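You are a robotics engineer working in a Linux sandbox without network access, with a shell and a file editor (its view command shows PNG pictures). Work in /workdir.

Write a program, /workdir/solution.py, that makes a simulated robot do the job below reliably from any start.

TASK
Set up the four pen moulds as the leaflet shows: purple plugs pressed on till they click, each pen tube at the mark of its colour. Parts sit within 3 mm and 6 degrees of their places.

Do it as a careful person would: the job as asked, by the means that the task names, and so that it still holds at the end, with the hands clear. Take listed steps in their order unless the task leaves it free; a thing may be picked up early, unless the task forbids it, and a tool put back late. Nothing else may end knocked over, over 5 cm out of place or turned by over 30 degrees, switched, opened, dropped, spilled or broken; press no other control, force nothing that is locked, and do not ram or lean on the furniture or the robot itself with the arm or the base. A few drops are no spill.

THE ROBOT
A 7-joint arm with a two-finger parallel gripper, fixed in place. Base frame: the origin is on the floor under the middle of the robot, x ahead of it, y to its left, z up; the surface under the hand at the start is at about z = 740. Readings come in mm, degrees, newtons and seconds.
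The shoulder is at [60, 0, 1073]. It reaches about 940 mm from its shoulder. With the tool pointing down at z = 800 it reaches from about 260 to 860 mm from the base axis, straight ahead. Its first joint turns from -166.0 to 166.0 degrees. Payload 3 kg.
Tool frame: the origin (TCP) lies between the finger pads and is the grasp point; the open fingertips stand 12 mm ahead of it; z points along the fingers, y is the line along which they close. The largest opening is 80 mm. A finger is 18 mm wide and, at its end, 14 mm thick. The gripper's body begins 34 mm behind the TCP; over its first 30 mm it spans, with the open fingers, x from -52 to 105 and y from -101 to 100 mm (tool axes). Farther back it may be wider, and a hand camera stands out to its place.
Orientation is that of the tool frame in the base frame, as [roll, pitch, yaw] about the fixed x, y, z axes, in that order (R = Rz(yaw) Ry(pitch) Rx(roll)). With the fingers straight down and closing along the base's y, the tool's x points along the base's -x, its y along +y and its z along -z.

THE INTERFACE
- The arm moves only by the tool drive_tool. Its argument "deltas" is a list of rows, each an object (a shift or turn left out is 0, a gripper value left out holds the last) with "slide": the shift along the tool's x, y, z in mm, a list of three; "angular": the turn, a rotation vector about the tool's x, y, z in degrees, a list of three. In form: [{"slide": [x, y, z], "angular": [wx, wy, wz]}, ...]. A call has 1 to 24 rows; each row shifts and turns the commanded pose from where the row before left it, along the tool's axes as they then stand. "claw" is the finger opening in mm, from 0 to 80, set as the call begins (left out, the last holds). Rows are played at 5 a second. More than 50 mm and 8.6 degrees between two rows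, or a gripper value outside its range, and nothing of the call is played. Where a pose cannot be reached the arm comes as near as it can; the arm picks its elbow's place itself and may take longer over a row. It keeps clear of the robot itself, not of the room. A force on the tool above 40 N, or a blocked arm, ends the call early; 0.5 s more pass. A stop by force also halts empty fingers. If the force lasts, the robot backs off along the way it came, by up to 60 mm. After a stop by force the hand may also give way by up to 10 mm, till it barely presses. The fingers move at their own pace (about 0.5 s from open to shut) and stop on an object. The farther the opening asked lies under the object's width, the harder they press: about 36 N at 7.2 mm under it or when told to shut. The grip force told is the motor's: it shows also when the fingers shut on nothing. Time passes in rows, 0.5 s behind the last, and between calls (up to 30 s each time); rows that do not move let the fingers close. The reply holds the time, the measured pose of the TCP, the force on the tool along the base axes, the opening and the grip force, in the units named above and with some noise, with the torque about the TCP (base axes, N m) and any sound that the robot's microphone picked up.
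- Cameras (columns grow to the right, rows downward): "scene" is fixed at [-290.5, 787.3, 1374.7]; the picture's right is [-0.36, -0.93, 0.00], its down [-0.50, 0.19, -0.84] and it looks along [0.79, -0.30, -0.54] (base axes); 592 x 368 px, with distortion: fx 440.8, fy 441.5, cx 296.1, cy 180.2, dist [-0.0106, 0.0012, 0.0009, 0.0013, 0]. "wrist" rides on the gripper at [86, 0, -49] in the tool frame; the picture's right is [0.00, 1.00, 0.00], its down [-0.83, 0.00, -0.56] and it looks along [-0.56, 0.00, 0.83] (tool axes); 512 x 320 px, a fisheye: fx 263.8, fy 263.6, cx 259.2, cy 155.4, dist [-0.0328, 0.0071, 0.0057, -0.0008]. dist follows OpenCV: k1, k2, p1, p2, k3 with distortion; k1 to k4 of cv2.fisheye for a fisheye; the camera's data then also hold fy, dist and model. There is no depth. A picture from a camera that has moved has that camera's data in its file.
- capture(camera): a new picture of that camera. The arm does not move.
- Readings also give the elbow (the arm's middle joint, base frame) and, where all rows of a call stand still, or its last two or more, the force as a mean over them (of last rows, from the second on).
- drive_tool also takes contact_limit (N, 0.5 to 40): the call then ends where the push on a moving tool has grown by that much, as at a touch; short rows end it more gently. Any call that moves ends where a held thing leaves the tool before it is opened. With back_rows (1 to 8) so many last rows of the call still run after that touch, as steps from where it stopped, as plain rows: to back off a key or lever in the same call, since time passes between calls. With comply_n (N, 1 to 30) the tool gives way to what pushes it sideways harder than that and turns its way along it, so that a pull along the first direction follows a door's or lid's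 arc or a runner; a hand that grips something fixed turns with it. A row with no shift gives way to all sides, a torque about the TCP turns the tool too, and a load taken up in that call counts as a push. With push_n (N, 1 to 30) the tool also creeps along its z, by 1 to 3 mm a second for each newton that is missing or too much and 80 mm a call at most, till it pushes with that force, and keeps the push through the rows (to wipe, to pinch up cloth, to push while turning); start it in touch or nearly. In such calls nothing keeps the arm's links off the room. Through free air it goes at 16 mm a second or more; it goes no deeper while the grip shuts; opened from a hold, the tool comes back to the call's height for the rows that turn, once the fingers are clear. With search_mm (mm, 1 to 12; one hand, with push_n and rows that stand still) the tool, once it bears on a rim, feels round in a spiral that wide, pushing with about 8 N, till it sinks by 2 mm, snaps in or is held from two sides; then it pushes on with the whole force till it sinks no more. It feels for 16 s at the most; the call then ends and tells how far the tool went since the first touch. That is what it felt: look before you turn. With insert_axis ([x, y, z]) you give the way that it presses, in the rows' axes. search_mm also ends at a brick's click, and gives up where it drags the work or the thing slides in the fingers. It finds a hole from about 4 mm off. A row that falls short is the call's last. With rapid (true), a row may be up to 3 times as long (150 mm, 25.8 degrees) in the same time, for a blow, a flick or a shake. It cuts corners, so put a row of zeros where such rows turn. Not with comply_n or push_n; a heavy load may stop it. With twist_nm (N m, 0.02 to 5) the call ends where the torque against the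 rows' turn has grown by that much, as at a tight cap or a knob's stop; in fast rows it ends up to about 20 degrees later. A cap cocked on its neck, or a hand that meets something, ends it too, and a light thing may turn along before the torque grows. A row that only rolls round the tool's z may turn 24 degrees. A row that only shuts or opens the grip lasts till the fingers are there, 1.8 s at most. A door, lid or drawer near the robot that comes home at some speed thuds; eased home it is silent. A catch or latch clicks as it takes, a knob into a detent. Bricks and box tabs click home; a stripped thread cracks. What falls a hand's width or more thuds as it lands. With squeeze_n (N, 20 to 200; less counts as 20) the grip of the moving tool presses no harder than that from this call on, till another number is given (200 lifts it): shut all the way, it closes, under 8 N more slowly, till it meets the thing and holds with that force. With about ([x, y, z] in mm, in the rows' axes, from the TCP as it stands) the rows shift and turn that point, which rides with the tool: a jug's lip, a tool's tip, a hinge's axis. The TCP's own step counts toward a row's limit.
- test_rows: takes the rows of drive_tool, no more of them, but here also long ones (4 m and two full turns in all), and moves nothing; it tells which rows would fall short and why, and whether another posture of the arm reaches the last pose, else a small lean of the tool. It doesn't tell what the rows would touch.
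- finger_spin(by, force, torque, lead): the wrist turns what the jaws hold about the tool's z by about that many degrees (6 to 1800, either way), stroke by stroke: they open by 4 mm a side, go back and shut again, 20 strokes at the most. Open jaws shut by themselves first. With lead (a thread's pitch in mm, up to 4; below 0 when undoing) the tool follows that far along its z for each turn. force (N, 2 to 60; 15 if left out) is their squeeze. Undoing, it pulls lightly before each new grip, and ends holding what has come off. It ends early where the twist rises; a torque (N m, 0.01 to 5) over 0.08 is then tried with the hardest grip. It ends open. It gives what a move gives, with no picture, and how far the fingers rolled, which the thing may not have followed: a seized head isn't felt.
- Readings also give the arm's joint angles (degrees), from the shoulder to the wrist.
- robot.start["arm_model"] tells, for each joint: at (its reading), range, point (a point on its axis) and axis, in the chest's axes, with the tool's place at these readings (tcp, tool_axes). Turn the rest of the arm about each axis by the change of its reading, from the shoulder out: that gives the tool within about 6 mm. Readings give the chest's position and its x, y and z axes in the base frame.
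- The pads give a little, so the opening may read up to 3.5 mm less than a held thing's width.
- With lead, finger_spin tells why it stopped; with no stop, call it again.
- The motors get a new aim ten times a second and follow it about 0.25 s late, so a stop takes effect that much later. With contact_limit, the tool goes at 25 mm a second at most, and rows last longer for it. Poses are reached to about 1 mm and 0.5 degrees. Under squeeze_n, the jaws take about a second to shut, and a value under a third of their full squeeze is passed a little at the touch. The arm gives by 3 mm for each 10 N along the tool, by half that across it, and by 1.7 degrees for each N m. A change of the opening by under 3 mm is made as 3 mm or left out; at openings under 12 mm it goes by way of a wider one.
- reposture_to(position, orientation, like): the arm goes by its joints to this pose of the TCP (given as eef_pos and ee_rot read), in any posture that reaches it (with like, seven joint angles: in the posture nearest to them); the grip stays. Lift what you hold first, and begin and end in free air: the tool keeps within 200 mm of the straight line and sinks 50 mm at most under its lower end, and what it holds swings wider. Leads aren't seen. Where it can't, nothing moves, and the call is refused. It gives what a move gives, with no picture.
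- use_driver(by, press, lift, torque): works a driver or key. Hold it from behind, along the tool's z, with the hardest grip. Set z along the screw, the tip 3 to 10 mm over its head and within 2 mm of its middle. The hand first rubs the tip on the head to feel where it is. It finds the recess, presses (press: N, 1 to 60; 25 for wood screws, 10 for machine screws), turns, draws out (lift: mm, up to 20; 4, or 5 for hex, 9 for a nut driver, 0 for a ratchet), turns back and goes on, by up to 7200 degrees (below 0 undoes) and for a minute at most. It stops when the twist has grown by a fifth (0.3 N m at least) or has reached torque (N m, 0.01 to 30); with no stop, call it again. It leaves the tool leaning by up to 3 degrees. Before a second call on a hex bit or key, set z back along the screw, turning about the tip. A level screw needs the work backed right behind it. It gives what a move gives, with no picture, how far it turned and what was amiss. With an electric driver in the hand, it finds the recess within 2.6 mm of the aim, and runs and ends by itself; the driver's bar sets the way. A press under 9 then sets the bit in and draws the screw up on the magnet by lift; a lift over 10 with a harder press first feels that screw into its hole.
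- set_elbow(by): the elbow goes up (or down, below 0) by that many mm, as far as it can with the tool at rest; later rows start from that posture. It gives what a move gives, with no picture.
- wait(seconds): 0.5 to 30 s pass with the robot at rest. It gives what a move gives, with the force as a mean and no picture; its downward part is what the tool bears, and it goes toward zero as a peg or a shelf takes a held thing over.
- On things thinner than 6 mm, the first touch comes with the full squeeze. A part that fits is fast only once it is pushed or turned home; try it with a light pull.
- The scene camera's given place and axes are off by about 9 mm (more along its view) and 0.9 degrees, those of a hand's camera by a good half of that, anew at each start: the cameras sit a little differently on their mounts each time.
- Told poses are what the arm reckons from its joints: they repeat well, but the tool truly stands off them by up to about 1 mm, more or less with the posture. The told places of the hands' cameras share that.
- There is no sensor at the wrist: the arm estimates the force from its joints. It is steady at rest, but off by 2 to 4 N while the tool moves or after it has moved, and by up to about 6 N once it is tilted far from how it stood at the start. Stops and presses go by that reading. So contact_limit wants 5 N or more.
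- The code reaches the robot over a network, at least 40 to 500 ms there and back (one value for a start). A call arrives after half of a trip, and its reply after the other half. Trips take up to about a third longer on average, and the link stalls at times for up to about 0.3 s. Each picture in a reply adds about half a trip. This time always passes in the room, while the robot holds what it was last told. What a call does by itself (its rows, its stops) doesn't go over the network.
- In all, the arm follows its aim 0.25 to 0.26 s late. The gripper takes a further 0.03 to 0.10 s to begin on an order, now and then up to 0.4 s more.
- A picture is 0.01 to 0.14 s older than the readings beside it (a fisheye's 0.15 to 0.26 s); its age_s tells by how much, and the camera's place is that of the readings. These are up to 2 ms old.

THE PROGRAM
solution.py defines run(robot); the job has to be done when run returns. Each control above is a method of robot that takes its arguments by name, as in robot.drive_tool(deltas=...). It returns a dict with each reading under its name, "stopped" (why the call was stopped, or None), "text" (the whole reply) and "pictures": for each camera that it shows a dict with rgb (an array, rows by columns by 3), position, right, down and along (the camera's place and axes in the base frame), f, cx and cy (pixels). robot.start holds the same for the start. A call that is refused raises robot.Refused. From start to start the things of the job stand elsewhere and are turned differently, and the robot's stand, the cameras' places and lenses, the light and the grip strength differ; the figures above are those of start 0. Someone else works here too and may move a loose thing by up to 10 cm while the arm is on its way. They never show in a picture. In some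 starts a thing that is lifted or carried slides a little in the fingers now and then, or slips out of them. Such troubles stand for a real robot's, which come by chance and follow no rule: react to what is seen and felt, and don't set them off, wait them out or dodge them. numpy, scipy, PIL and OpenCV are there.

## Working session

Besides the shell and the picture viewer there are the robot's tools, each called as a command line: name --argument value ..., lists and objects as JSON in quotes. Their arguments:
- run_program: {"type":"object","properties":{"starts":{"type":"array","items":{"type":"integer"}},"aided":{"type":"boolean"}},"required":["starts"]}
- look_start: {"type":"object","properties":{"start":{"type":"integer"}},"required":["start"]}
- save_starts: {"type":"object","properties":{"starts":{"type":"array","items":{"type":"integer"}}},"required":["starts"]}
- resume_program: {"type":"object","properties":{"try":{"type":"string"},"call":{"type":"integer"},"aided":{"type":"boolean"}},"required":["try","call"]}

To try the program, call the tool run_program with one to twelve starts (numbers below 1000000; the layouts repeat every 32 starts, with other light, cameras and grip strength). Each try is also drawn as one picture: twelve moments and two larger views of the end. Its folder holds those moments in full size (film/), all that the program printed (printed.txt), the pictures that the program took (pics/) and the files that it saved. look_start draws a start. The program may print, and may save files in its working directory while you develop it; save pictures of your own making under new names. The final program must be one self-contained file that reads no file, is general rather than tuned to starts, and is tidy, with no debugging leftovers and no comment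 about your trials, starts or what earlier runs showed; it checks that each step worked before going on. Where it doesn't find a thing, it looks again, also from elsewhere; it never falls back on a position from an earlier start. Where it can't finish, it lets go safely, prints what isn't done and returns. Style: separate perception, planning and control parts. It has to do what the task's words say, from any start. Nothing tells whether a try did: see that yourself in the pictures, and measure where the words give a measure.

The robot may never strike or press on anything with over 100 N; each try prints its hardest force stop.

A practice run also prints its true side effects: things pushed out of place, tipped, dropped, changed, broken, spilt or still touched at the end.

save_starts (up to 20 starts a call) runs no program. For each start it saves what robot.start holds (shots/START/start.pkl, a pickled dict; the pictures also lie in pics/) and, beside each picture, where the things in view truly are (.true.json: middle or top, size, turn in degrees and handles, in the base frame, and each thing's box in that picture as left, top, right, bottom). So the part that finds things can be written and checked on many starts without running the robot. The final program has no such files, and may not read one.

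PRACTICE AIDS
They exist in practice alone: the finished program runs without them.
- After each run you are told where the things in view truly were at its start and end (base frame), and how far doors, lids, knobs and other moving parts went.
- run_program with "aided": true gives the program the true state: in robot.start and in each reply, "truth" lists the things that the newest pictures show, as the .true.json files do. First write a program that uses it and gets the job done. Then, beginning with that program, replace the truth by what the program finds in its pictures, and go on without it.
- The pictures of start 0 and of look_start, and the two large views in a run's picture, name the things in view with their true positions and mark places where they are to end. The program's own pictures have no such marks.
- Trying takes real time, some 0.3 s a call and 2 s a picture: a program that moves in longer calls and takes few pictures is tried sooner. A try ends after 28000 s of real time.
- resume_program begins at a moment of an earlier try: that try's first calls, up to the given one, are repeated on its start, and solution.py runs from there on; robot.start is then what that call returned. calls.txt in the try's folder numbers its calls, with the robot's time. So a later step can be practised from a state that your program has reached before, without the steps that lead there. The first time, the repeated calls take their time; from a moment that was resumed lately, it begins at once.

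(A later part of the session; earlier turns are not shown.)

```bash
cd /workdir; cat src/b_view.py src/d2_ground.py
```

```text
# ======================================================================================================
# Perception: cameras and edge fitting
# ======================================================================================================

@dataclass
class Calibration:
    """What all pictures of one camera share: the correction of its told place, and its colour cast."""
    mount: np.ndarray = field(default_factory=lambda: np.zeros(6))
    white: np.ndarray = field(default_factory=lambda: np.ones(3))


class View:
    """One picture with its camera."""

    def __init__(self, picture, calibration, tool=None, gap=None):
        axes = np.array([picture["right"], picture["down"], picture["along"]], float).T
        self.told = Pose(np.array(picture["position"], float), Rotation.from_matrix(axes).as_matrix())
        self.calibration, self.tool, self.gap = calibration, tool, gap
        self.focal = np.array([picture["f"], picture.get("fy", picture["f"])], float)
        self.middle = np.array([picture["cx"], picture["cy"]], float)
        self.dist = list(picture.get("dist", [])) + [0.0] * 5
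        self.fisheye = picture.get("model") == "fisheye"
        self.rgb = cv2.GaussianBlur(np.asarray(picture["rgb"], np.float32), (0, 0), 0.6)
        self.recalibrate()

    def recalibrate(self):
        self.camera = self.told.nudged(self.calibration.mount)
        self.clear = self._clear_pixels(self.gap)
        self.cache = {}

    def chroma(self):
        """The logarithms of red over green and of blue over green."""
        logs = np.log(self.rgb / self.calibration.white + 4).astype(np.float32)
        return logs[..., 0] - logs[..., 1], logs[..., 2] - logs[..., 1]

    def trust(self, points):
        """The weight of this picture's evidence about points: full from near by, fading with distance."""
        if not self.fisheye:
            return np.ones(np.shape(points)[:-1])
        return 1 / (1 + (((points - self.camera.p) ** 2).sum(-1) / 340 ** 2) ** 3)

    def project(self, points, camera=None):
        q = (camera or self.camera).to_local(points)
        d = self.dist
        if self.fisheye:
            r = np.hypot(q[..., 0], q[..., 1]) + 1e-9
            t = np.minimum(np.arctan2(r, q[..., 2]), 1.5)
            t2 = t * t
            xy = q[..., :2] * (t * (1 + t2 * (d[0] + t2 * (d[1] + t2 * (d[2] + t2 * d[3])))) / r)[..., None]
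        else:
            a, b = (np.clip(q[..., i] / np.maximum(q[..., 2], 1e-3), -1.5, 1.5) for i in (0, 1))
            r2 = a * a + b * b
            k = 1 + r2 * (d[0] + r2 * (d[1] + r2 * d[4]))
            xy = np.stack([a * k + 2 * d[2] * a * b + d[3] * (r2 + 2 * a * a),
                           b * k + 2 * d[3] * a * b + d[2] * (r2 + 2 * b * b)], -1)
        return xy * self.focal + self.middle

    def sample(self, image, pixels):
        """Bilinear values of `image` at pixels of any array shape; zero outside."""
        flat = np.asarray(pixels, np.float32).reshape(-1, 2)
        count = len(flat)
        width = 1024 if count > 1024 else max(count, 1)
        padded = np.zeros((max(-(-count // width), 1) * width, 2), np.float32)
        padded[:count] = flat
        values = cv2.remap(image, padded.reshape(-1, width, 2), None, cv2.INTER_LINEAR)
        return values.reshape((-1,) + image.shape[2:])[:count].reshape(pixels.shape[:-1] + image.shape[2:])

    def sees(self, points):
        return self.sample(self.clear, self.project(points)) > 0.99

    def rays(self):
        """The direction, in the base frame, in which each pixel of the hand's camera looks."""
        rows, cols = np.mgrid[:self.clear.shape[0], :self.clear.shape[1]]
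        xy = (np.dstack([cols, rows]) - self.middle) / self.focal
        angles = np.linspace(0, 1.45, 200)
        radii = self.project(np.c_[np.sin(angles), 0 * angles, np.cos(angles)], Pose(np.zeros(3), np.eye(3)))
        t = np.interp(np.linalg.norm(xy, axis=2), (radii[:, 0] - self.middle[0]) / self.focal[0], angles)
        return np.dstack([unit(xy) * np.sin(t)[..., None], np.cos(t)]) @ self.camera.R.T

    def hits(self, rays, z):
        """Where each pixel's ray comes down to a height."""
        return self.camera.p + rays * ((z - self.camera.p[2]) / np.minimum(rays[..., 2], -0.05))[..., None]

    def hide(self, mask):
        """Leave pixels out of all that follows."""
        self.clear = self.clear * ~mask
        self.cache = {}

    def covered_by(self, rays, pose, low, high):
        """The pixels that show a box."""
        eye, local = pose.to_local(self.camera.p), rays @ pose.R + 1e-9
        ends = (np.array(low) - eye) / local, (np.array(high) - eye) / local
        return np.maximum(np.minimum(*ends).max(2), 0) < np.maximum(*ends).min(2)

    def scale_at(self, point):
        """Pixels per mm at a point."""
        return self.focal[0] / np.linalg.norm(point - self.camera.p)

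    def _clear_pixels(self, gap):
        """1 where the picture shows the room: not its rim, not the fingers."""
        height, width = self.rgb.shape[:2]
        clear = np.zeros((height, width), np.float32)
        clear[3:-3, 3:-3] = 1
        if self.fisheye:
            rows, cols = np.mgrid[:height, :width]
            clear[np.hypot(cols - self.middle[0], rows - self.middle[1]) > 1.03 * self.focal[0]] = 0
        if gap is not None:
            spare = 1.5 if self.calibration.mount.any() else 6.0
            for side, (inner, outer, back, front) in itertools.product((-1, 1), ((0, 14, -12, 12), (5, 27, -40, -8))):
                corners = box_corners((-10 - spare, gap / 2 + inner - spare, back),
                                      (10 + spare, gap / 2 + outer + spare, front + spare)) * (1, side, 1)
                hull = cv2.convexHull(self.project(self.tool.to_world(corners)).astype(np.int32))
                cv2.fillConvexPoly(clear, hull, 0)
        return clear


OPPONENT = np.array([[0.58, 0.58, 0.58], [1.0, -1.0, 0.0], [0.58, 0.58, -1.16]], np.float32).T


def find_edges(view, pixels, normals, reach, smooth=0):
    """The offset along each normal to the strongest colour step nearby, and that step's contrast."""
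    steps = np.arange(-reach - 2, reach + 2.01, 0.5)
    strips = view.sample(view.rgb, pixels[:, None] + steps[:, None] * normals[:, None])
    if smooth:
        strips = ndimage.uniform_filter1d(strips, smooth, axis=0, mode="nearest")
    slope = np.linalg.norm(ndimage.gaussian_filter1d(strips @ OPPONENT, 1.2, axis=1, order=1), axis=2) * 2
    peak = np.zeros_like(slope)
    crest = (slope[:, 4:-4] >= slope[:, 3:-5]) & (slope[:, 4:-4] > slope[:, 5:-3])
    peak[:, 4:-4] = slope[:, 4:-4] * crest
    best = (np.sqrt(peak) * np.exp(-0.5 * (steps / (0.8 * reach)) ** 2)).argmax(1).clip(1, len(steps) - 2)
    rows = np.arange(len(pixels))
    a, b, c = slope[rows, best - 1], slope[rows, best], slope[rows, best + 1]
    offset = steps[best] + 0.25 * np.clip((a - c) / (a - 2 * b + c - 1e-6), -2, 2)
    return offset, peak[rows, best] / (strips.mean((1, 2)) + 25)


@dataclass
class Fit:
    x: np.ndarray
    support: float
    count: int
    spread: np.ndarray


def fit_edges(contour, views, sigmas, reaches, camera_of=None, contrast=0.03, smooth=0):
    """Find the parameters that lay a model's contour on the pictures' edges.

    contour(x, view, full) gives points, tangents and, if `full`, which of them can be seen. `sigmas` is
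    the prior on x around zero, `reaches` the search distances in pixels, coarse to fine.
    """
    sigmas = np.asarray(sigmas, float)
    x, free = np.zeros(len(sigmas)), np.flatnonzero(sigmas > 0)
    camera_of = camera_of or (lambda x, view: view.camera)
    fit = Fit(x, 0.0, 0, sigmas)
    for reach in reaches:
        slopes, offsets, weights = [], [], []
        for view in views:
            points, tangents, seen = contour(x, view, True)
            camera = camera_of(x, view)
            pixels = view.project(points, camera)
            seen = seen & (view.sample(view.clear, pixels) > 0.99)
            if seen.sum() < 5:
                continue
            pixels = pixels[seen]
            along = unit(view.project(points[seen] + 0.2 * tangents[seen], camera) - pixels)
            normals = along[:, ::-1] * (1, -1)
            offset, strength = find_edges(view, pixels, normals, reach, smooth)
            moved = [x + 0.02 * np.eye(len(x))[i] for i in free]
            slopes.append(np.stack([((view.project(contour(y, view, False)[0][seen], camera_of(y, view)) - pixels)
                                     * normals).sum(1) / 0.02 for y in moved], 1))
            offsets.append(offset)
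            weights.append(strength ** 2 / (strength ** 2 + contrast ** 2))
        if not slopes:
            return fit
        slopes, offsets, weights = np.vstack(slopes), np.concatenate(offsets), np.concatenate(weights)
        step, scale = np.zeros(len(free)), max(0.35 * reach, 0.5)
        for _ in range(8):
            robust = weights / (1 + ((offsets - slopes @ step) / scale) ** 2) ** 2
            normal = slopes.T @ (slopes * robust[:, None]) + np.diag(sigmas[free] ** -2)
            step = np.linalg.solve(normal, slopes.T @ (robust * offsets) - x[free] / sigmas[free] ** 2)
        x, spread = x.copy(), np.zeros(len(x))
        x[free] += step
        spread[free] = np.sqrt(np.diag(np.linalg.inv(normal)))
        close = np.abs(offsets - slopes @ step) < 0.9
        fit = Fit(x, float((weights * close).mean()), len(offsets), spread)
    return fit


# ======================================================================================================
# Perception: the board and the base
# ======================================================================================================

def ramp(x, start, end):
    return np.clip((x - start) / (end - start), 0, 1).astype(np.float32)


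class Grid:
    """A level raster in the axes of `frame`; rows run along its x, columns along its y."""

    def __init__(self, frame, low, high, cell):
        self.frame, self.low, self.cell = frame, np.array(low, float), cell
        self.xy = np.dstack(np.meshgrid(*(np.arange(a, b, cell) for a, b in zip(low, high)), indexing="ij"))
        self.shape = self.xy.shape[:2]

    def points(self, z=0.0):
        return self.frame.to_world(np.dstack([self.xy, np.full(self.shape, z)]))

    def index(self, points):
        cells = np.rint((self.frame.to_local(points)[..., :2] - self.low) / self.cell).astype(int)
        return cells[..., 0].clip(0, self.shape[0] - 1), cells[..., 1].clip(0, self.shape[1] - 1)

    def gather(self, views, image_of, z=0.0):
        """What the pictures show at height z, near views counting most, and how well each cell is seen."""
        points, total, weight = self.points(z), 0.0, 0.0
        for view in views:
            pixels, image = view.project(points), np.atleast_3d(image_of(view))
            share = (view.sample(view.clear, pixels) * view.trust(points))[..., None]
            total, weight = total + share * np.atleast_3d(view.sample(image, pixels)), weight + share
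        return (total / (weight + 0.02)).astype(np.float32), weight[..., 0].astype(np.float32)


def paints(view):
    """How much each pixel has the colour of a mark or tube (one layer a colour) and of a plug."""
    if "paints" not in view.cache:
        red, blue = view.chroma()
        view.cache["paints"] = np.dstack([
            ramp(red, 0.45, 0.8) * ramp(red + 0.8 * blue, 0.2, 0.5),
            ramp(blue, -0.55, -0.85) * ramp(red + 0.5 * blue, 0.2, 0.0) * ramp(red, -0.15, 0.0),
            ramp(red, -0.25, -0.5) * ramp(blue, 0.0, -0.2),
            ramp(blue - red, 0.45, 0.75) * ramp(red, 0.0, -0.15) * ramp(blue, 0.1, 0.3),
            ramp(red, 0.03, 0.11) * ramp(blue, 0.12, 0.25)])
    return view.cache["paints"]


def find_board(views, height):
    """The dark work board's rough pose: the best place for a dark, cool rectangle on the table."""
    def darkness(view):
        value = np.log((view.rgb[..., 0] + 6) / (view.rgb[..., 2] + 6)) + 0.5 * np.log(view.rgb.mean(2) + 6)
        return np.clip(2 * (np.percentile(value[view.clear > 0], 60) - value), -0.5, 1).astype(np.float32)

    def box(image, margin):
        size = tuple(int(2 * (half + margin) / grid.cell) | 1 for half in BOARD_HALF[::-1])
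        return cv2.boxFilter(image, -1, size, normalize=False, borderType=cv2.BORDER_CONSTANT)

    grid = Grid(Pose(height * UP, np.eye(3)), (-1200, -1200), (1201, 1201), 6.0)
    dark, seen = grid.gather(views, darkness)
    seen = (seen > 0.05).astype(np.float32)
    x, y = grid.xy[..., 0], grid.xy[..., 1]
    best = (-np.inf, None)
    for heading in np.arange(-90, 90, 1.5):
        spin = cv2.getRotationMatrix2D(((grid.shape[0] - 1) / 2,) * 2, -heading, 1)
        value, count = (cv2.warpAffine(image, spin, grid.shape) for image in (dark[..., 0] * seen, seen))
        inner, area = box(value, 0), box(count, 0)
        score = inner / (area + 100) - (box(value, 50) - inner) / (box(count, 50) - area + 100)
        score *= np.minimum(area * grid.cell ** 2 / (2.8 * BOARD_HALF.prod()), 1)
        score[(x < 300) | (x > 950) | (np.abs(y) > 500)] = -np.inf
        cell = np.unravel_index(score.argmax(), score.shape)
        if score[cell] > best[0]:
            best = (score[cell], Pose(height * UP, turn(heading * UP)).nudged(np.r_[grid.xy[cell], np.zeros(4)]))
    return best[1]


def fit_board(board, views, sigmas=(8, 8, 2, 0, 0, 1.5), reaches=(14, 10, 6, 3, 2, 2)):
    points, tangents = rectangle_edges((0, 0), BOARD_HALF - 0.4, (12, 40), 0.9)
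    outward = unit(points * (1 - tangents) * (1, 1, 0))

    def contour(x, view, full):
        side_shows = ((board.to_local(view.camera.p) - points) * outward).sum(1) > 0
        edge = board.nudged(x).to_world(points - np.outer(side_shows, UP) * BOARD_HEIGHT)
        return edge, tangents @ board.R.T, np.linalg.norm(edge - view.camera.p, axis=1) < 420

    fit = fit_edges(contour, views, sigmas, reaches, contrast=0.1)
    return board.nudged(fit.x), fit


def find_base(board, views):
    """The base's rough pose from the row of its four marks, or None."""
    grid = Grid(board, *WORK_AREA, 4.0)
    marks = cv2.blur(grid.gather(views, lambda view: paints(view)[..., :4], BASE_HEIGHT)[0], (5, 5))
    best = (0.12, None)
    for heading in np.arange(0, 360, 3.0):
        R = turn(heading * UP)
        shifts = np.c_[STATION_X, np.full(4, MARK_Y)] @ R[:2, :2].T / grid.cell
        found = np.array([cv2.warpAffine(marks[..., k], np.array([[1, 0, -dy], [0, 1, -dx]]), grid.shape[::-1])
                          for k, (dx, dy) in enumerate(shifts)])
        score = (np.sort(found, 0)[:3] + 0.01).prod(0) ** (1 / 3)
        cell = np.unravel_index(score.argmax(), score.shape)
        if score[cell] > best[0]:
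            best = (score[cell], board @ Pose(np.r_[grid.xy[cell], BASE_HEIGHT], R))
    return best[1]


def calibrate(base, views, side_views):
    """Correct the hand camera's mount and colour cast on the base's marks. Gives the base's pose and fit.

    `views` look straight at the base; `side_views`, which have it off their middle, tell the camera's roll.
    """
    calibration, marks = views[0].calibration, np.c_[STATION_X, np.full(4, MARK_Y), np.zeros(4)]
    sightings = []
    for view, k in itertools.product(views, range(4)):
        where = base.to_world(marks[k])
        _, _, stats, middles = cv2.connectedComponentsWithStats((paints(view)[..., k] > 0.4).astype(np.uint8))
        scale = view.scale_at(where)
        off = np.linalg.norm(middles - view.project(where), axis=1) / scale
        off[np.abs(np.log(stats[:, 4] / (4 * MARK_HALF.prod() * scale ** 2))) > 0.8] = np.inf
        if off.min() < 30:
            sightings.append((view, marks[k], middles[off.argmin()]))

    def misses(x):
        pose = base.nudged(x[:6])
        return np.concatenate([x / (10, 10, 2, 2, 2, 4, 6, 6, 8, 1, 1, 1)] + [
            view.project(pose.to_world(mark), view.told.nudged(calibration.mount + x[6:])) - pixel
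            for view, mark, pixel in sightings])

    x = optimize.least_squares(misses, np.zeros(12), loss="soft_l1").x
    calibration.mount += x[6:]
    base = base.nudged(x[:6])
    for chosen in (views, views + side_views):
        base, fit = fit_base(base, chosen, reaches=(4, 3, 2, 2), calibrate=True)
        calibration.mount += fit.x[6:]
    for view in views + side_views:
        view.recalibrate()
    calibration.white = white_of(base, views)
    return base, fit


def white_of(base, views):
    """The colour cast of the pictures, read from the base's white top."""
    points = base.to_world([(x, 32, 0) for x in range(-115, 116, 10)])
    colours = np.vstack([view.sample(view.rgb, view.project(points))[view.sees(points)] for view in views])
    colours = colours[colours.max(1) < 245]
    return np.median(colours / colours.mean(1, keepdims=True), 0) if len(colours) else np.ones(3)


def find_leaflet(grid, foreign):
    """The pose of the leaflet's foot and how well it fits: the best place for an edge of its width in a map of
    what is not bare table."""
    offsets, best = np.moveaxis(np.mgrid[-50:51, -50:51], 0, -1) * grid.cell, (None, -np.inf)
    for heading in np.arange(-30, 31, 1.0):
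        depth, aside = np.moveaxis(offsets @ turn(heading * UP)[:2, :2], -1, 0)
        inside = ramp(depth, -3, 3) * ramp(np.abs(aside) - LEAFLET_HALF, 3, -3) * (depth < 50)
        around = (1 - inside) * (np.abs(depth - 15) < 35) * (np.abs(aside) < LEAFLET_HALF + 20)
        score = cv2.filter2D(foreign.astype(np.float32), -1, inside / inside.sum() - around / around.sum())
        cell = np.unravel_index(np.where(np.abs(grid.xy[..., 1]) < 200, score, -1).argmax(), score.shape)
        if score[cell] > best[1]:
            best = (grid.frame.nudged(np.r_[grid.xy[cell], 0, 0, 0, heading]), score[cell])
    return best
```

```bash
cd /workdir; cat > t70.py <<'E'
import re,glob,collections
C=collections.Counter()
for f in sorted(glob.glob('runs/02[0-5]_*/log.txt')):
    kind=None; seq=[]; 
    def flush():
        if kind and seq and kind!='plug':
            C[(kind,len(seq))]+=1
            if len(seq)>1: print(f[5:16],kind,seq)
    held=False
    for l in open(f):
        if 'TASK' in l or 'RESEAT' in l:
            flush(); seq=[]; held=False
            m=re.search('(plug|tube|stopper|sleeve)',l); kind=m and m.group(1)
            if '-> None' in l or 'NUDGE' in l: kind=None
            n=0
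        if ' held ' in l: held=True; n=0
        if ' feel ' in l and held:
            n+=1
            if n%2==0: seq.append(float(re.search(r'\[(.*?)\]',l).group(1).split()[2]))
    flush()
print(sorted(C.items()))
E
python3 t70.py; sed -n 1,140p src/g_plan.py
```

```text
020_start13 stopper [9.3, 0.2]
023_start10 sleeve [8.7, -0.2]
023_start23 tube [9.7, 9.5, 9.8, 10.1, 4.2]
024_start38 stopper [7.5, 0.2]
025_start50 stopper [7.8, 0.4]
025_start54 stopper [10.3, 10.2, 10.4, -0.5]
025_start54 stopper [10.9, 11.1, 11.0, 10.8, 11.2, 11.1, 11.0, 11.0, 0.4]
025_start54 stopper [11.5, 11.4, 11.6, 11.4, 11.3, 11.3, 11.5, 11.4, 11.4, 11.5, 11.4, 11.5, 0.8]
025_start54 stopper [10.8, 11.0, 11.0, 10.7]
025_start54 sleeve [8.1, 8.2, 8.1]
025_start54 sleeve [69.1, 9.3, 8.9]
025_start54 sleeve [69.8, 69.8, 6.7]
025_start54 sleeve [9.2, 9.1, 8.9]
[(('sleeve', 1), 175), (('sleeve', 2), 1), (('sleeve', 3), 4), (('stopper', 1), 179), (('stopper', 2), 3), (('stopper', 4), 2), (('stopper', 9), 1), (('stopper', 13), 1), (('tube', 1), 187), (('tube', 5), 1)]


# ======================================================================================================
# Planning: grips, places and routes
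# ======================================================================================================

TRAVEL_HEIGHT = 148.0       # of the hand's lowest point over the table: above a finished mould
LEAST_BITE = 3.5            # how far the fingertips reach past a part's axis, so as not to squeeze it out
GRIP_WIDTH = {"plug": 34.0, "tube": 15.0, "stopper": 15.0, "sleeve": 29.6}
GRIP_STRETCH = {"plug": (22.5, 34.0), "tube": (0, 60.0), "stopper": (0, 13.2), "sleeve": (0, 80.0)}
GRIP_DEPTHS = {"plug": (28.2,), "tube": (5, 12, 20, 29), "stopper": (-1, 5, 8, 11), "sleeve": (4, 11, 22, 36)}


@dataclass(eq=False)
class Grip:
    """How a part sits between the fingers: `held` is its pose in the tool's frame."""
    kind: str
    held: Pose
    width: float
    cost: float = 0.0
    can_mount: bool = True

    @property
    def slant(self):
        """The angle from the fingers to the part's foot, about the line along which they close."""
        return float(np.degrees(np.arctan2(self.held.axis[0], -self.held.axis[2])))

    @property
    def least_gap(self):
        """The narrowest that the fingers shut on it: the rubber parts give a long way."""
        return self.width * (0.53 if self.kind in ("plug", "stopper") else 0.75)

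    def points(self):
        return self.held.to_world(SHAPES[self.kind].skin)

    def outline(self):
        """Points on the hand and on the part, with some room for it to slide."""
        return np.vstack([hand_points(self.width, self.width + 10), self.points, self.points - 10 * self.held.axis])

    def with_part_at(self, held):
        """The same grip with the part elsewhere in the hand; the pads keep it between them and square."""
        R = turn([0, np.degrees(np.arctan2(held.axis[0], held.axis[2])), 0])
        return Grip(self.kind, Pose(held.p * (1, 0, 1), R), self.width, self.cost, self.can_mount)

    def tool_for(self, tool, target):
        """The pose of the tool, as like `tool` as can be, that has the held part at the target."""
        return (tool @ self.held).laid_on(target) @ self.held.inverse()

    @property
    def stops_short(self):
        """How far above its seat a stopper is let go, so that the fingers stay above the tube."""
        if self.kind != "stopper":
            return 0.0
        tips = self.held.to_local([(x, 0, FINGERTIP) for x in (-FINGER_HALF, FINGER_HALF)])[:, 2]
        return max(SHAPES["stopper"].half - STOPPER_HEAD.length + 1.5 - tips.min(), 0.0)


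def held_pose(shape, slant, below_top, ahead):
    """A part whose axis crosses the tool's z `ahead` of the TCP, `below_top` under the part's top."""
    R = turn([0, 180 - slant, 0])
    return Pose(ahead * UP - (shape.half - below_top) * R[:, 2], R)


@functools.lru_cache(None)
def make_grip(kind, slant, below_top, ahead):
    """The grip with its cost, or None where the pads hold too little or the part meets the hand."""
    shape = SHAPES[kind]
    grip = Grip(kind, held_pose(shape, slant, below_top, ahead), GRIP_WIDTH[kind], can_mount=kind != "plug")
    line = grip.held.to_world(np.outer(shape.half - np.arange(*GRIP_STRETCH[kind], 0.5), UP))
    padded = line[(np.abs(line[:, 0]) < FINGER_HALF) & (line[:, 2] > PAD_BACK) & (line[:, 2] < FINGERTIP), 2]
    touch = 0.5 * len(padded)
    if touch < 5.5 or padded.min() > FINGERTIP - LEAST_BITE or meets_hand(grip.points):
        return None
    grip.cost = (0.03 * max(13 - touch, 0) + 0.1 * max(9 - touch, 0) + 0.05 * grip.stops_short
                 + 0.002 * abs(below_top - 14))
    grip.can_mount &= grip.stops_short < 6.5
    return grip


# A plug is pressed on through the fingertips, which stand on its flange and hold its step.
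PRESSING_GRIP = Grip("plug", held_pose(SHAPES["plug"], 0, 10.2, 0), 24.0)


@dataclass
class Reach:
    """A pose of the tool with the pose above it from which it is reached, and the joints up there."""
    pose: Pose
    above: Pose
    joints: np.ndarray
    opening: float
    cost: float


@dataclass
class Task:
    """Take `part` and mount it at `station`; with no station, set it down where it is handier."""
    part: Part
    grip: Grip
    pick: Reach
    station: int
    place: Reach

    @property
    def cost(self):
        return self.grip.cost + self.pick.cost + self.place.cost


@dataclass
class Nudge:
    """Push `part` over the ground by `shift`, with the outside of the fingers."""
    part: Part
    start: Reach
    shift: np.ndarray
    cost: float
    station = None


class Planner:
    """Till the scene is known, it plans for an empty room."""

    def __init__(self, kinematics):
        self.kinematics, self.scene = kinematics, None
        self.failures = []      # poses of the tool at which a step went wrong

    def raised(self, pose, points, joints=None):
        """The pose, lifted if need be till all the points are at travelling height; given its joints, the wrist too."""
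        table, lowest = self.scene.table if self.scene else TABLE_HEIGHT, pose.to_world(points)[:, 2].min()
        if joints is not None:
            lowest = min(lowest, (self.kinematics.balls(joints)[0, :, 2] - ARM_RADII).min())
        return pose.shifted(max(table + TRAVEL_HEIGHT - lowest, 0) * UP)

    def reaches(self, poses, grips, obstacles, extra=0.0, most=120):
        """For each pose of the tool and its grip a Reach, or None where the arm or the room forbid it."""
        leans = np.array([angle_between(pose.axis, -UP) for pose in poses])
        costs, openings = np.full(len(poses), np.inf), np.zeros(len(poses))
        widths = np.array([grip.width for grip in grips])
        for width, (spare, price) in itertools.product(np.unique(widths), ((10, 0.0), (6, 0.35))):
            rows = np.flatnonzero((widths == width) & (costs > price))
```

```bash
cd /workdir; grep -n "class Part" -A45 src/d3_parts.py; grep -n "class Scene" -A75 src/d3_parts.py
```

```text
8:class Part:
9-    kind: str
10-    pose: Pose
11-    colour: int = None      # a tube's colour, as the number of its station
12-    station: int = None     # where on the base it stands, once it does
13-    score: float = 0.0
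14-    moves: int = 0          # how often it has been set down again
15-    seen_near: bool = False
16-
17-    @property
18-    def shape(self):
19-        return SHAPES[self.kind]
20-
21-    @property
22-    def tilt(self):
23-        return angle_between(self.pose.axis, UP)
24-
25-    @property
26-    def layer(self):
27-        return self.colour if self.kind == "tube" else LAYER[self.kind]
28-
29-    def __str__(self):
30-        return f"{COLOURS[self.colour]} tube" if self.kind == "tube" else self.kind
31-
32-
33-LEAST_SCORE, SURE_SCORE = 0.3, 0.45
34-LAYER = {"plug": 4, "stopper": 5, "sleeve": 6}
35-RESTING_TILTS = {"plug": (0, 120), "tube": (0, 90), "stopper": (0, 91, 180), "sleeve": (0, 90)}
36-LEANING_TILTS = {"plug": (22, 33, 95), "tube": (75,), "stopper": (60, 120), "sleeve": (79,)}
37-
38-
39-class Scene:
40-    """The board with its low wooden fixtures, the base, and the parts."""
41-
42-    def __init__(self, board, base, views):
43-        self.board, self.base, self.parts = board, base, []
44-        self.grid = Grid(board, -BOARD_HALF, BOARD_HALF + 1, 2.0)
45-
46-        def wood(view):
47-            red, blue = view.chroma()
48-            plain = 1 - ramp(paints(view).max(2), 0.05, 0.3)
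49-            return np.dstack([ramp(red - blue, 0.15, 0.3) * plain, plain])
50-
51-        low, high = (self.grid.gather(views, wood, z)[0] for z in (2, FIXTURE_HEIGHT - 3))
52-        wooden = np.minimum(low[..., 0] / (low[..., 1] + 0.1), high[..., 0] / (high[..., 1] + 0.1)) > 0.5
53-        wooden = ndimage.binary_fill_holes(np.pad(wooden[3:-3, 3:-3], 3))
39:class Scene:
40-    """The board with its low wooden fixtures, the base, and the parts."""
41-
42-    def __init__(self, board, base, views):
43-        self.board, self.base, self.parts = board, base, []
44-        self.grid = Grid(board, -BOARD_HALF, BOARD_HALF + 1, 2.0)
45-
46-        def wood(view):
47-            red, blue = view.chroma()
48-            plain = 1 - ramp(paints(view).max(2), 0.05, 0.3)
49-            return np.dstack([ramp(red - blue, 0.15, 0.3) * plain, plain])
50-
51-        low, high = (self.grid.gather(views, wood, z)[0] for z in (2, FIXTURE_HEIGHT - 3))
52-        wooden = np.minimum(low[..., 0] / (low[..., 1] + 0.1), high[..., 0] / (high[..., 1] + 0.1)) > 0.5
53-        wooden = ndimage.binary_fill_holes(np.pad(wooden[3:-3, 3:-3], 3))
54-        self.blocks = ndimage.binary_opening(wooden, np.ones((12, 12)))
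55-        self.fixtures = ndimage.binary_dilation(wooden)
56-        self.room = Grid(board, (-460, -800), (520, 800), 5.0)
57-        self.clutter = np.zeros(self.room.shape, np.float32)
58-
59-    def map_clutter(self, views):
60-        """For each cell of the room, the height of what stands there behind the board."""
61-        def tone(view):
62-            red, blue = view.chroma()
63-            return blue - red
64-
65-        x = self.room.xy[..., 0]
66-        tones = self.room.gather(views, tone, -BOARD_HEIGHT)[0]
67-        strips = np.abs(np.abs(x[:, 0]) - BOARD_HALF[0] - 35) < 20
68-        table_tone = ndimage.median_filter(np.median(tones[strips, :, 0], 0), 41)       # along the board
69-
70-        def bare(view):
71-            rays, value = view.rays(), cv2.blur(tone(view), (5, 5))
72-            own = view.covered_by(rays, self.base, np.r_[-BASE_HALF - 5, -BASE_HEIGHT], np.r_[BASE_HALF + 5, 9])
73-            own |= silhouette(view, self.parts, 5)
74-            wanted = table_tone[self.room.index(view.hits(rays, self.table))[1]]
75-            greyest = np.where(view.rgb[..., 0] > 235, 0.3, 0.5) * np.median(table_tone)
76-            return (own | (value > np.minimum(wanted, np.median(table_tone)) - 0.15) & (value < greyest)).astype(np.float32)
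77-
78-        share, seen = self.room.gather(views, bare, -BOARD_HEIGHT)
79-        foreign = ((seen < 0.03) | (share[..., 0] * (seen + 0.02) < 0.25 * seen)) & (x > BOARD_HALF[0] + 20)
80-        foot, match = find_leaflet(self.room, foreign)
81-        depth, aside, _ = np.moveaxis(foot.to_local(self.room.points()) + (7, 0, 0), -1, 0)
82-        piles = ndimage.binary_opening(np.pad(foreign, 9, "edge"), np.ones((9, 9)))[9:-9, 9:-9]
83-        piles = ndimage.binary_dilation(np.maximum.accumulate(piles, axis=0))
84-        height = np.where((depth > 0) & (np.abs(aside) < LEAFLET_HALF + 8),
85-                          np.minimum(LEAFLET_SLOPE * depth, LEAFLET_HEIGHT),
86-                          piles * (PILE_HEIGHT if match > 0.5 else LEAFLET_HEIGHT))
87-        self.clutter = (self.table + height).astype(np.float32) * (height > 0)
88-
89-    def over_clutter(self, points):
90-        """How far the nearest of the points is above the clutter, which is taken a little wider for this."""
91-        return (points[:, 2] - cv2.dilate(self.clutter, np.ones((3, 3)))[self.room.index(points)]).min()
92-
93-    @property
94-    def table(self):
95-        return self.board.p[2] - BOARD_HEIGHT
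96-
97-    def ground(self, points):
98-        """The height of what a part could rest on, under each point."""
99-        on_board = (np.abs(self.board.to_local(points)[..., :2]) < BOARD_HALF).all(-1)
100-        height = self.table + on_board * (BOARD_HEIGHT + FIXTURE_HEIGHT * self.blocks[self.grid.index(points)])
101-        top = self.base.p[2] - (points - self.base.p)[..., :2] @ self.base.axis[:2] / self.base.axis[2]
102-        local = self.base.to_local(np.concatenate([points[..., :2], top[..., None]], -1))
103-        return np.where((np.abs(local[..., :2]) < BASE_HALF).all(-1), top, height)
104-
105-    def settled(self, shape, middles, R):
106-        """The middles, moved up or down till the lowest spot of parts with the axes R is on the ground."""
107-        feelers = shape.feelers @ R.T
108-        lowest = feelers[feelers[:, 2] < feelers[:, 2].min() + 1.5]
109-        spot = np.r_[lowest[:, :2].mean(0), lowest[:, 2].min()]
110-        return middles + (self.ground(middles + spot) - middles[..., 2] - spot[2])[..., None] * UP
111-
112-    def over_step(self, shape, middles, R, slack=0.0):
113-        """How far parts, shrunk by `slack`, clear ground that is higher than their lowest spot."""
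114-        points = middles[..., None, :] + (shape.feelers - slack * unit(shape.feelers)) @ R.T
```

```bash
cd /workdir; sed -n 140,461p src/g_plan.py
```

```text
            rows = np.flatnonzero((widths == width) & (costs > price))
            if len(rows):
                opening = width + (min(spare, 8) if width == PRESSING_GRIP.width else spare)
                cost = price + obstacles.hand_cost([poses[i] for i in rows], hand_points(width, opening))
                better = cost < costs[rows]
                costs[rows[better]], openings[rows[better]] = cost[better], opening
        costs += extra + 0.5 * (leans / 55) ** 2 + 0.002 * leans
        for failure in self.failures:
            costs += [0.5 * ((failure.R * pose.R).sum() > 2.8 and np.linalg.norm(failure.p - pose.p) < 20)
                      for pose in poses]
        result, order = [None] * len(poses), np.argsort(costs)[:np.isfinite(costs).sum()]
        for first in range(0, len(order), most):
            rows = order[first:first + most]
            low, low_ok = self.kinematics.solve([poses[i] for i in rows])
            above = [self.raised(poses[i], grips[i].outline, joints) for i, joints in zip(rows, low)]
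            above = [pose.shifted(max(poses[i].p[2] + 30 - pose.p[2], 0) * UP) for i, pose in zip(rows, above)]
            high, high_ok = self.kinematics.solve(above, low)
            total = costs[rows] + self.kinematics.strain(low) + obstacles.arm_cost(self.kinematics.balls(low))
            for n in np.flatnonzero(low_ok & high_ok & np.isfinite(total)):
                result[rows[n]] = Reach(poses[rows[n]], above[n], high[n], openings[rows[n]], total[n])
            if sum(reach is not None for reach in result) > most / 2:
                break
        return result

    def arm_fits(self, pose, joints, part):
        """Whether the arm, going on from its present posture, stays clear of the other parts at a pose."""
        balls = self.kinematics.balls(self.kinematics.solve([pose], joints, False)[0])
        return Obstacles(self.scene, skip=[part]).arm_room(balls)[0] > -3

    # ---- taking a part -------------------------------------------------------------------------------

    def grips(self, part):
        """Poses of the tool, with their grips, from which the fingers could close on a part."""
        shape, upright = part.shape, abs(part.pose.axis[2]) > 0.97
        spins = np.arange(0, 360, 15.0) if upright else np.add.outer((0, 180), (0, -12, 12, -24, 24)).ravel()
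        slants = (0, -15, 15, -30, 30, -45, 45) if upright else np.arange(-135, 136, 7.5)
        if upright and part.pose.axis[2] < 0 and not shape.bore:
            slants = (180, -165, 165, -150, 150, -135, 135)
        for axis, spin in itertools.product([part.pose.axis, -part.pose.axis][:1 + bool(shape.bore)], spins):
            bearing = np.degrees(np.arctan2(axis[1], axis[0])) if not upright else self.scene.board.heading
            level = frame_along(axis) @ turn((bearing + spin) * UP)
            frame = Pose(part.pose.p, level)
            if part.kind == "plug" and part.tilt < 50:
                yield frame @ PRESSING_GRIP.held.inverse(), PRESSING_GRIP
            for slant in slants:
                R = level @ turn([0, slant - 180, 0])
                if R[2, 2] > -0.45:
                    continue
                for below_top in GRIP_DEPTHS[part.kind]:
                    spot = part.pose.p + (shape.half - below_top) * axis
                    floor = (shape.feelers @ part.pose.R.T)[:, 2].min() + part.pose.p[2]
                    corner = FINGER_HALF * abs(R[2, 0]) + (GRIP_WIDTH[part.kind] / 2 + 19) * abs(R[2, 1])
                    least = FINGERTIP + (spot[2] - floor - 1.3 - corner) / R[2, 2]
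                    ahead = max(np.ceil(2 * least) / 2, 0.0 if slant == 0 else 3.0)
                    grip = make_grip(part.kind, slant, below_top, ahead) if ahead < 16 else None
                    if grip:
                        yield frame @ grip.held.inverse(), grip

    def picks(self, part, skip=(), near=None, mounting=False):
        """The best way to reach the part with each grip, the cheapest first."""
        options = [(pose, grip) for pose, grip in self.grips(part) if grip.can_mount or not mounting]
        if not options:
            return []
        poses, grips = zip(*options)
        extra = np.array([0.3 * abs(pose.R[2, 1]) * (grip is not PRESSING_GRIP) for pose, grip in options])
        if near is not None:
            extra += [0.3 * min(np.linalg.norm(rotvec_of(near.R.T @ pose.R)) / 40, 1.5) for pose in poses]
        prior = np.array([grip.cost + mounting * 0.5 * (grip.slant / 55) ** 2 for grip in grips])
        best = {}
        for grip, reach in zip(grips, self.reaches(poses, grips, Obstacles(self.scene, part.pose.p, [part, *skip]),
                                                   extra + prior)):
            if reach and (grip not in best or reach.cost < best[grip].cost):
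                best[grip] = reach
        ranked = sorted(best.items(), key=lambda item: item[1].cost)
        for grip, reach in ranked:
            reach.cost -= prior[grips.index(grip)]
        return ranked

    def with_room(self, part, pose, grip, opening):
        """The pose, lifted a little if the open hand needs that; None if there is no room for it."""
        poses = [pose.shifted(lift * UP) for lift in (0, 0.7, 1.4, 2.1)]
        free = np.isfinite(Obstacles(self.scene, pose.p, [part]).hand_cost(poses, hand_points(grip.width, opening)))
        return poses[free.argmax()] if free.any() else None

    def just_above(self, part, pose):
        """The pose, lifted till the fingertips are clear of the part's top."""
        top = part.pose.to_world(part.shape.feelers)[:, 2].max()
        tips = pose.to_world(box_corners((-FINGER_HALF, -30, 0), (FINGER_HALF, 30, FINGERTIP)))[:, 2].min()
        return pose.shifted((top + 16 - tips) * UP)

    # ---- putting it somewhere ------------------------------------------------------------------------

    def mounting(self, grip, station, obstacles):
        """The best way to hold a gripped part at its seat, or None."""
        seat = self.scene.seat(grip.kind, station).shifted(grip.stops_short * self.scene.base.axis)
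        poses = [seat.nudged(np.r_[np.zeros(5), spin]) @ grip.held.inverse() for spin in np.arange(0, 360, 15.0)]
        radial = unit(seat.p * (1, 1, 0))
        extra = np.array([0.03 * (1 - abs(pose.R[:, 1] @ self.scene.base.R[:, 1])) + 0.03 * (pose.R[:, 0] @ radial)
                          for pose in poses])
        return min(filter(None, self.reaches(poses, [grip] * len(poses), obstacles, extra)),
                   key=lambda reach: reach.cost, default=None)

    def around_station(self, station, skip):
        return Obstacles(self.scene, self.scene.pin(station).p, [*skip, *self.scene.stack(station).values()])

    def free_spots(self, part, away_from=None):
        """Places on and just before the board with room around them, the handiest first."""
        scene = self.scene
        spots = scene.board.to_world([(x, y, 0) for x in (-155, -45, 0, 45) for y in range(-360, 361, 40)])
        spots[:, 2] = scene.ground(spots)
        disc = np.array([(r * np.cos(a), r * np.sin(a), 0) for r in (15, 30, 44) for a in np.arange(0, 6.28, 0.3)])
        level = (scene.ground(spots[:, None] + disc) == spots[:, 2:]).all(1) & (spots[:, 2] < scene.board.p[2] + 1)
        pegs = scene.fixtures[scene.grid.index(spots[:, None] + disc)].any(1)
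        others = np.array([other.pose.p for other in scene.parts if other is not part] + [scene.base.p])
        room = np.linalg.norm((spots[:, None] - others)[..., :2], axis=2).min(1)
        costs = np.abs(np.linalg.norm(spots[:, :2], axis=1) - 560) / 250 + np.maximum(150 - room, 0) / 60
        costs += (0.5 if part.shape.clear and part.tilt > 45 else -0.3) * (spots[:, 2] > scene.table + 1)
        if away_from is not None:
            costs += np.maximum(260 - np.linalg.norm((spots - away_from)[:, :2], axis=1), 0) / 40
        return [spots[i] for i in np.argsort(costs) if level[i] and not pegs[i] and room[i] > 60]

    def setting_down(self, part, grip, spot, obstacles):
        """The best way to leave a gripped part at a spot: a plug as upright as can be, else top to the robot."""
        if part.kind == "plug":
            tilts = {tilt: (tilt / 40) ** 2 for tilt in range(-48, 49, 8)}
        elif part.tilt < 20 or part.shape.bore and part.tilt > 160:
            tilts = {0: 0.0}
        else:
            tilts = {sign * tilt: abs(tilt - 90) / 20 for sign in (-1, 1) for tilt in (70, 90, 110, 125)}
        tilts = {part.tilt: 5.0, -part.tilt: 5.0, **tilts}
        poses, extra = [], []
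        for tilt, heading in itertools.product(tilts, np.arange(0, 360, 30.0)):
            lean = (tilt - grip.slant + 180) % 360 - 180
            if abs(lean) > 70:
                continue
            R = hand_axes(heading, lean)
            points = part.shape.feelers @ (R @ grip.held.R).T
            pose = Pose(spot + (0.3 - points[:, 2].min()) * UP - R @ grip.held.p, R)
            tips = pose.to_world([(x, 0, FINGERTIP) for x in (-FINGER_HALF, FINGER_HALF)])[:, 2].min()
            poses.append(pose.shifted(max(spot[2] + 1.3 - tips, 0) * UP))
            outward = (R @ grip.held.axis) @ unit(spot * (1, 1, 0))
            extra.append(tilts[tilt] + 0.8 * (part.kind != "plug" and abs(tilt) > 45) * (1 + outward))
        reaches = self.reaches(poses, [grip] * len(poses), obstacles, np.array(extra)) if poses else []
        return min(filter(None, reaches), key=lambda reach: reach.cost, default=None)

    # ---- whole tasks ---------------------------------------------------------------------------------

    def stations_for(self, part):
        scene = self.scene
        ready = [k for k in range(4) if len(scene.stack(k)) == ORDER.index(part.kind)]
        return [k for k in ready if part.kind != "tube" or k == part.colour]

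    def mount_task(self, part, skip=(), near=None, stations=None):
        """The best way to take a part straight to its seat, or None."""
        picks = self.picks(part, skip, near, mounting=True)
        for station in (stations or self.stations_for(part)) if picks else ():
            obstacles, tasks = self.around_station(station, [part, *skip]), []
            for grip, pick in picks[:25]:
                place = self.mounting(grip, station, obstacles)
                if place:
                    tasks.append(Task(part, grip, pick, station, place))
                if len(tasks) == 4 or tasks and tasks[0].cost < 0.3:
                    break
            if tasks:
                return min(tasks, key=lambda task: task.cost)
        return None

    def move_task(self, part, near=None, away_from=None, skip=()):
        """The best way to take a part and set it down again where it is easier to take or out of the way."""
        picks = self.picks(part, skip, near)
        if part.tilt > 100 and not part.shape.bore:
            picks = sorted(picks, key=lambda item: item[1].cost + abs(item[0].slant) / 20)
        for spot in self.free_spots(part, away_from)[:4] if picks else ():
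            obstacles = Obstacles(self.scene, spot, [part])
            tasks = [Task(part, grip, pick, None, self.setting_down(part, grip, spot, obstacles))
                     for grip, pick in picks[:7]]
            tasks = [task for task in tasks if task.place]
            if tasks:
                return min(tasks, key=lambda task: task.cost)
        return None

    def nudges(self, part, heading, obstacles):
        """The best way to push a part toward a heading, for each of several lengths that there is room for."""
        way, side = turn(heading * UP).T[:2]
        body, poses, extra = part.shape.feelers @ part.pose.R.T, [], []
        fingers = hand_points(0.0, 10.0)[:-len(HAND_BODY)]
        for turned, lean, roll, aside in itertools.product(range(0, 360, 30), (0, -20, 20, -40, 40, 55), (0, -16, 16),
                                                           (0, -4, 4)):
            R = hand_axes(heading + turned, lean) @ turn([roll, 0, 0])
            tips = fingers @ R.T
            tips = tips[tips[:, 2] < tips[:, 2].min() + np.ptp(body[:, 2])]
            low = tips[tips[:, 2] < tips[:, 2].min() + part.shape.radius]
            front = low[low @ way > (low @ way).max() - 3].mean(0)
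            p = part.pose.p + ((body @ way).min() - (tips @ way).max() - 4) * way + (aside - front @ side) * side
            lowest = max(self.scene.ground(p + low).max(), part.pose.p[2] + body[:, 2].min()) + 2.5
            if lowest < part.pose.p[2] + 0.3 * part.shape.radius:
                poses.append(Pose(np.r_[p[:2], lowest - tips[:, 2].min()], R))
                extra.append(abs(aside) / 20 + abs(lean) / 100 + abs(roll) / 50 + 0.4 * bool(turned % 90))
        grips = [Grip(part.kind, pose.inverse() @ part.pose, 0.0) for pose in poses]
        starts = [start for grip, start in zip(grips, self.reaches(poses, grips, obstacles, np.array(extra)))
                  if start and not meets_hand(grip.points)] if poses else []
        shifts = np.outer(np.arange(5, 121, 5), way)
        core = part.pose.to_world(0.75 * part.shape.probes / (1, 1, 0.75)) + shifts[:, None]
        blocked = np.where(np.isfinite(obstacles.cost(core)), 0, np.inf)
        best = {}
        for start in sorted(starts, key=lambda start: start.cost)[:6]:
            costs = obstacles.hand_cost([start.pose.shifted(shift) for shift in shifts], hand_points(0.0, start.opening))
            for i, cost in enumerate(start.cost + np.maximum.accumulate(costs + blocked)):
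                if i in (2, 4, 9, 15, 23) and cost < (best[i].cost if i in best else np.inf):
                    best[i] = Nudge(part, start, shifts[i], cost)
        return list(best.values())

    def awkwardness(self, point):
        """How far in all a place is too near the moulds, too near the clutter, and too far from the robot."""
        scene = self.scene
        x, y, _ = scene.base.to_local(point)
        from_moulds = np.hypot(max(abs(x) - BASE_HALF[0], 0), y - PIN_Y)
        from_clutter = np.linalg.norm((scene.room.points()[scene.clutter > 0] - point)[:, :2], axis=1).min(initial=999)
        return np.maximum((200 - from_moulds, 130 - from_clutter, np.hypot(*point[:2]) - 780), 0).sum()

    def nudging_task(self, part):
        """Push a part that the hand cannot get round to where it can, or at least to a less awkward place."""
        scene, obstacles = self.scene, Obstacles(self.scene, part.pose.p, [part])
        rolls = part.shape.bore and 45 < part.tilt < 135
        first = np.degrees(np.arctan2(part.pose.axis[1], part.pose.axis[0])) if rolls else scene.base.heading
        options = [nudge for heading in first + np.arange(0, 360, 90 if rolls else 45)
                   for nudge in self.nudges(part, heading, obstacles)]
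        best = None
        for nudge in sorted(options, key=lambda nudge: nudge.cost + np.linalg.norm(nudge.shift) / 200):
            end = part.pose.shifted(nudge.shift)
            end.p = scene.settled(part.shape, end.p, end.R)
            place = scene.board.to_local(end.p)[:2]
            if best and nudge.cost > best.cost or place[0] < WORK_AREA[0][0] + 70 and nudge.shift @ scene.board.R[:, 0] < 0:
                continue
            gain = self.awkwardness(part.pose.p) - self.awkwardness(end.p)
            picks = self.picks(Part(part.kind, end, part.colour), [part])
            nudge.cost += np.linalg.norm(nudge.shift) / 200 + 0.6 * (abs(end.p[2] - part.pose.p[2]) > 3)
            nudge.cost += picks[0][1].cost if picks else 6 - gain / 30
            if (picks or gain > 10) and (best is None or nudge.cost < best.cost):
                best = nudge
        return best

    def unblocking_task(self, part):
        """Set aside a loose part that stands in the way of this one."""
        others = [other for other in self.scene.loose() if other is not part]
        wanted = self.mount_task(part, others) or self.move_task(part, skip=others)
        if wanted is None:
            return None
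        for reach in (wanted.pick, wanted.place):
            hand = reach.pose.to_world(np.vstack([hand_points(wanted.grip.width, reach.opening), wanted.grip.points]))
            gaps = [np.linalg.norm(hand[:, None] - other.pose.to_world(other.shape.probes), axis=2).min()
                    for other in others]
            for gap, other in sorted(zip(gaps, others), key=lambda item: item[0]):
                task = gap < 14 and (self.move_task(other, away_from=reach.pose.p) or self.nudging_task(other))
                if task:
                    return task
        return None

    def next_task(self, parts, near=None):
        """The easiest of the parts to mount; failing that, a move that makes one of them easier.
        With `near`, grips are preferred for which the tool is turned like that."""
        best = None
        for part in sorted(parts, key=lambda part: (part.score < 0.5, 20 < part.tilt < 160, -part.pose.p[2] // 6,
                                                    np.linalg.norm(part.pose.p[:2]))):
            task = self.mount_task(part, near=near)
            if task and (best is None or task.cost < best.cost):
                best = task
            if best and best.cost < (0.4 if best.part.tilt < 20 else 1.3):
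                break
        if best and best.cost < 3.0:
            return best
        moves = (self.move_task(part, near) for part in parts if part.moves < 3)
        for task in itertools.chain(moves, map(self.unblocking_task, parts)):
            if task and (best is None or isinstance(task, Task) and task.pick.cost < 1.5):
                return task
        return best or next(filter(None, map(self.nudging_task, parts)), None)

    # ---- looking and travelling ----------------------------------------------------------------------

    def travel_cost(self):
        """A function that gives the cost of each pose, with its joints, for a hand with these points."""
        if self.scene is None:
            return lambda poses, joints, points: np.zeros(len(poses))
        obstacles = Obstacles(self.scene)
        return lambda poses, joints, points: (obstacles.hand_cost(poses, points)
                                              + obstacles.arm_cost(self.kinematics.balls(joints)))

    def viewpoints(self, poses, points):
        """For each wished pose the nearest one, to or from the robot, that is high enough and can be reached."""
        cost_of, result = self.travel_cost(), []
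        for pose in poses:
            pose = self.raised(pose, points)
            tries = [pose.shifted(-pull * unit(pose.p * (1, 1, 0))) for pull in (*range(0, 301, 25), -25, -50, -75)]
            joints, ok = self.kinematics.solve(tries)
            ok &= (self.kinematics.strain(joints) < 0.2) & (cost_of(tries, joints, points) < 0.7)
            if ok.any():
                result.append((tries[ok.argmax()], joints[ok.argmax()]))
        return result

    def route(self, start, goal, points):
        """Poses at travelling height from one set of joint angles to another, round or over the room's things."""
        cost_of, best = self.travel_cost(), None
        middle = (start + goal) / 2
        drawn_in = [np.r_[middle[0], middle[1] - pull, middle[2], min(middle[3] + pull, 150), middle[4:]]
                    for pull in (15, 30, 45)]
        for via in [middle] + drawn_in:
            count = int(np.abs(np.array([via - start, goal - via])).max() / 6) + 1
            joints = np.vstack([np.linspace(start, via, count + 1), np.linspace(via, goal, count + 1)[1:]])
            places = zip(*self.kinematics.forward(joints)[:2])
            poses = [self.raised(Pose(*place), points, q) for place, q in zip(places, joints)]
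            lifts = [0] + [max(10 - self.scene.over_clutter(pose.to_world(points)), 0) if self.scene else 0
                           for pose in poses[1:-1]] + [0]
            lifts = ndimage.maximum_filter1d(lifts, 3)
            used = np.flatnonzero(np.r_[lifts[0], np.ones(len(poses) - 2), lifts[-1]])
            poses = [poses[i].shifted(lifts[i] * UP) for i in used]
            costs = cost_of(poses, self.kinematics.solve(poses, joints[used], False)[0], points)
            cost = np.minimum(costs, 10).mean() + lifts.max() / 100
            if best is None or cost < best[0] - 0.1:
                best = (cost, poses)
            if cost < 0.35:
                break
        return best[1]
```

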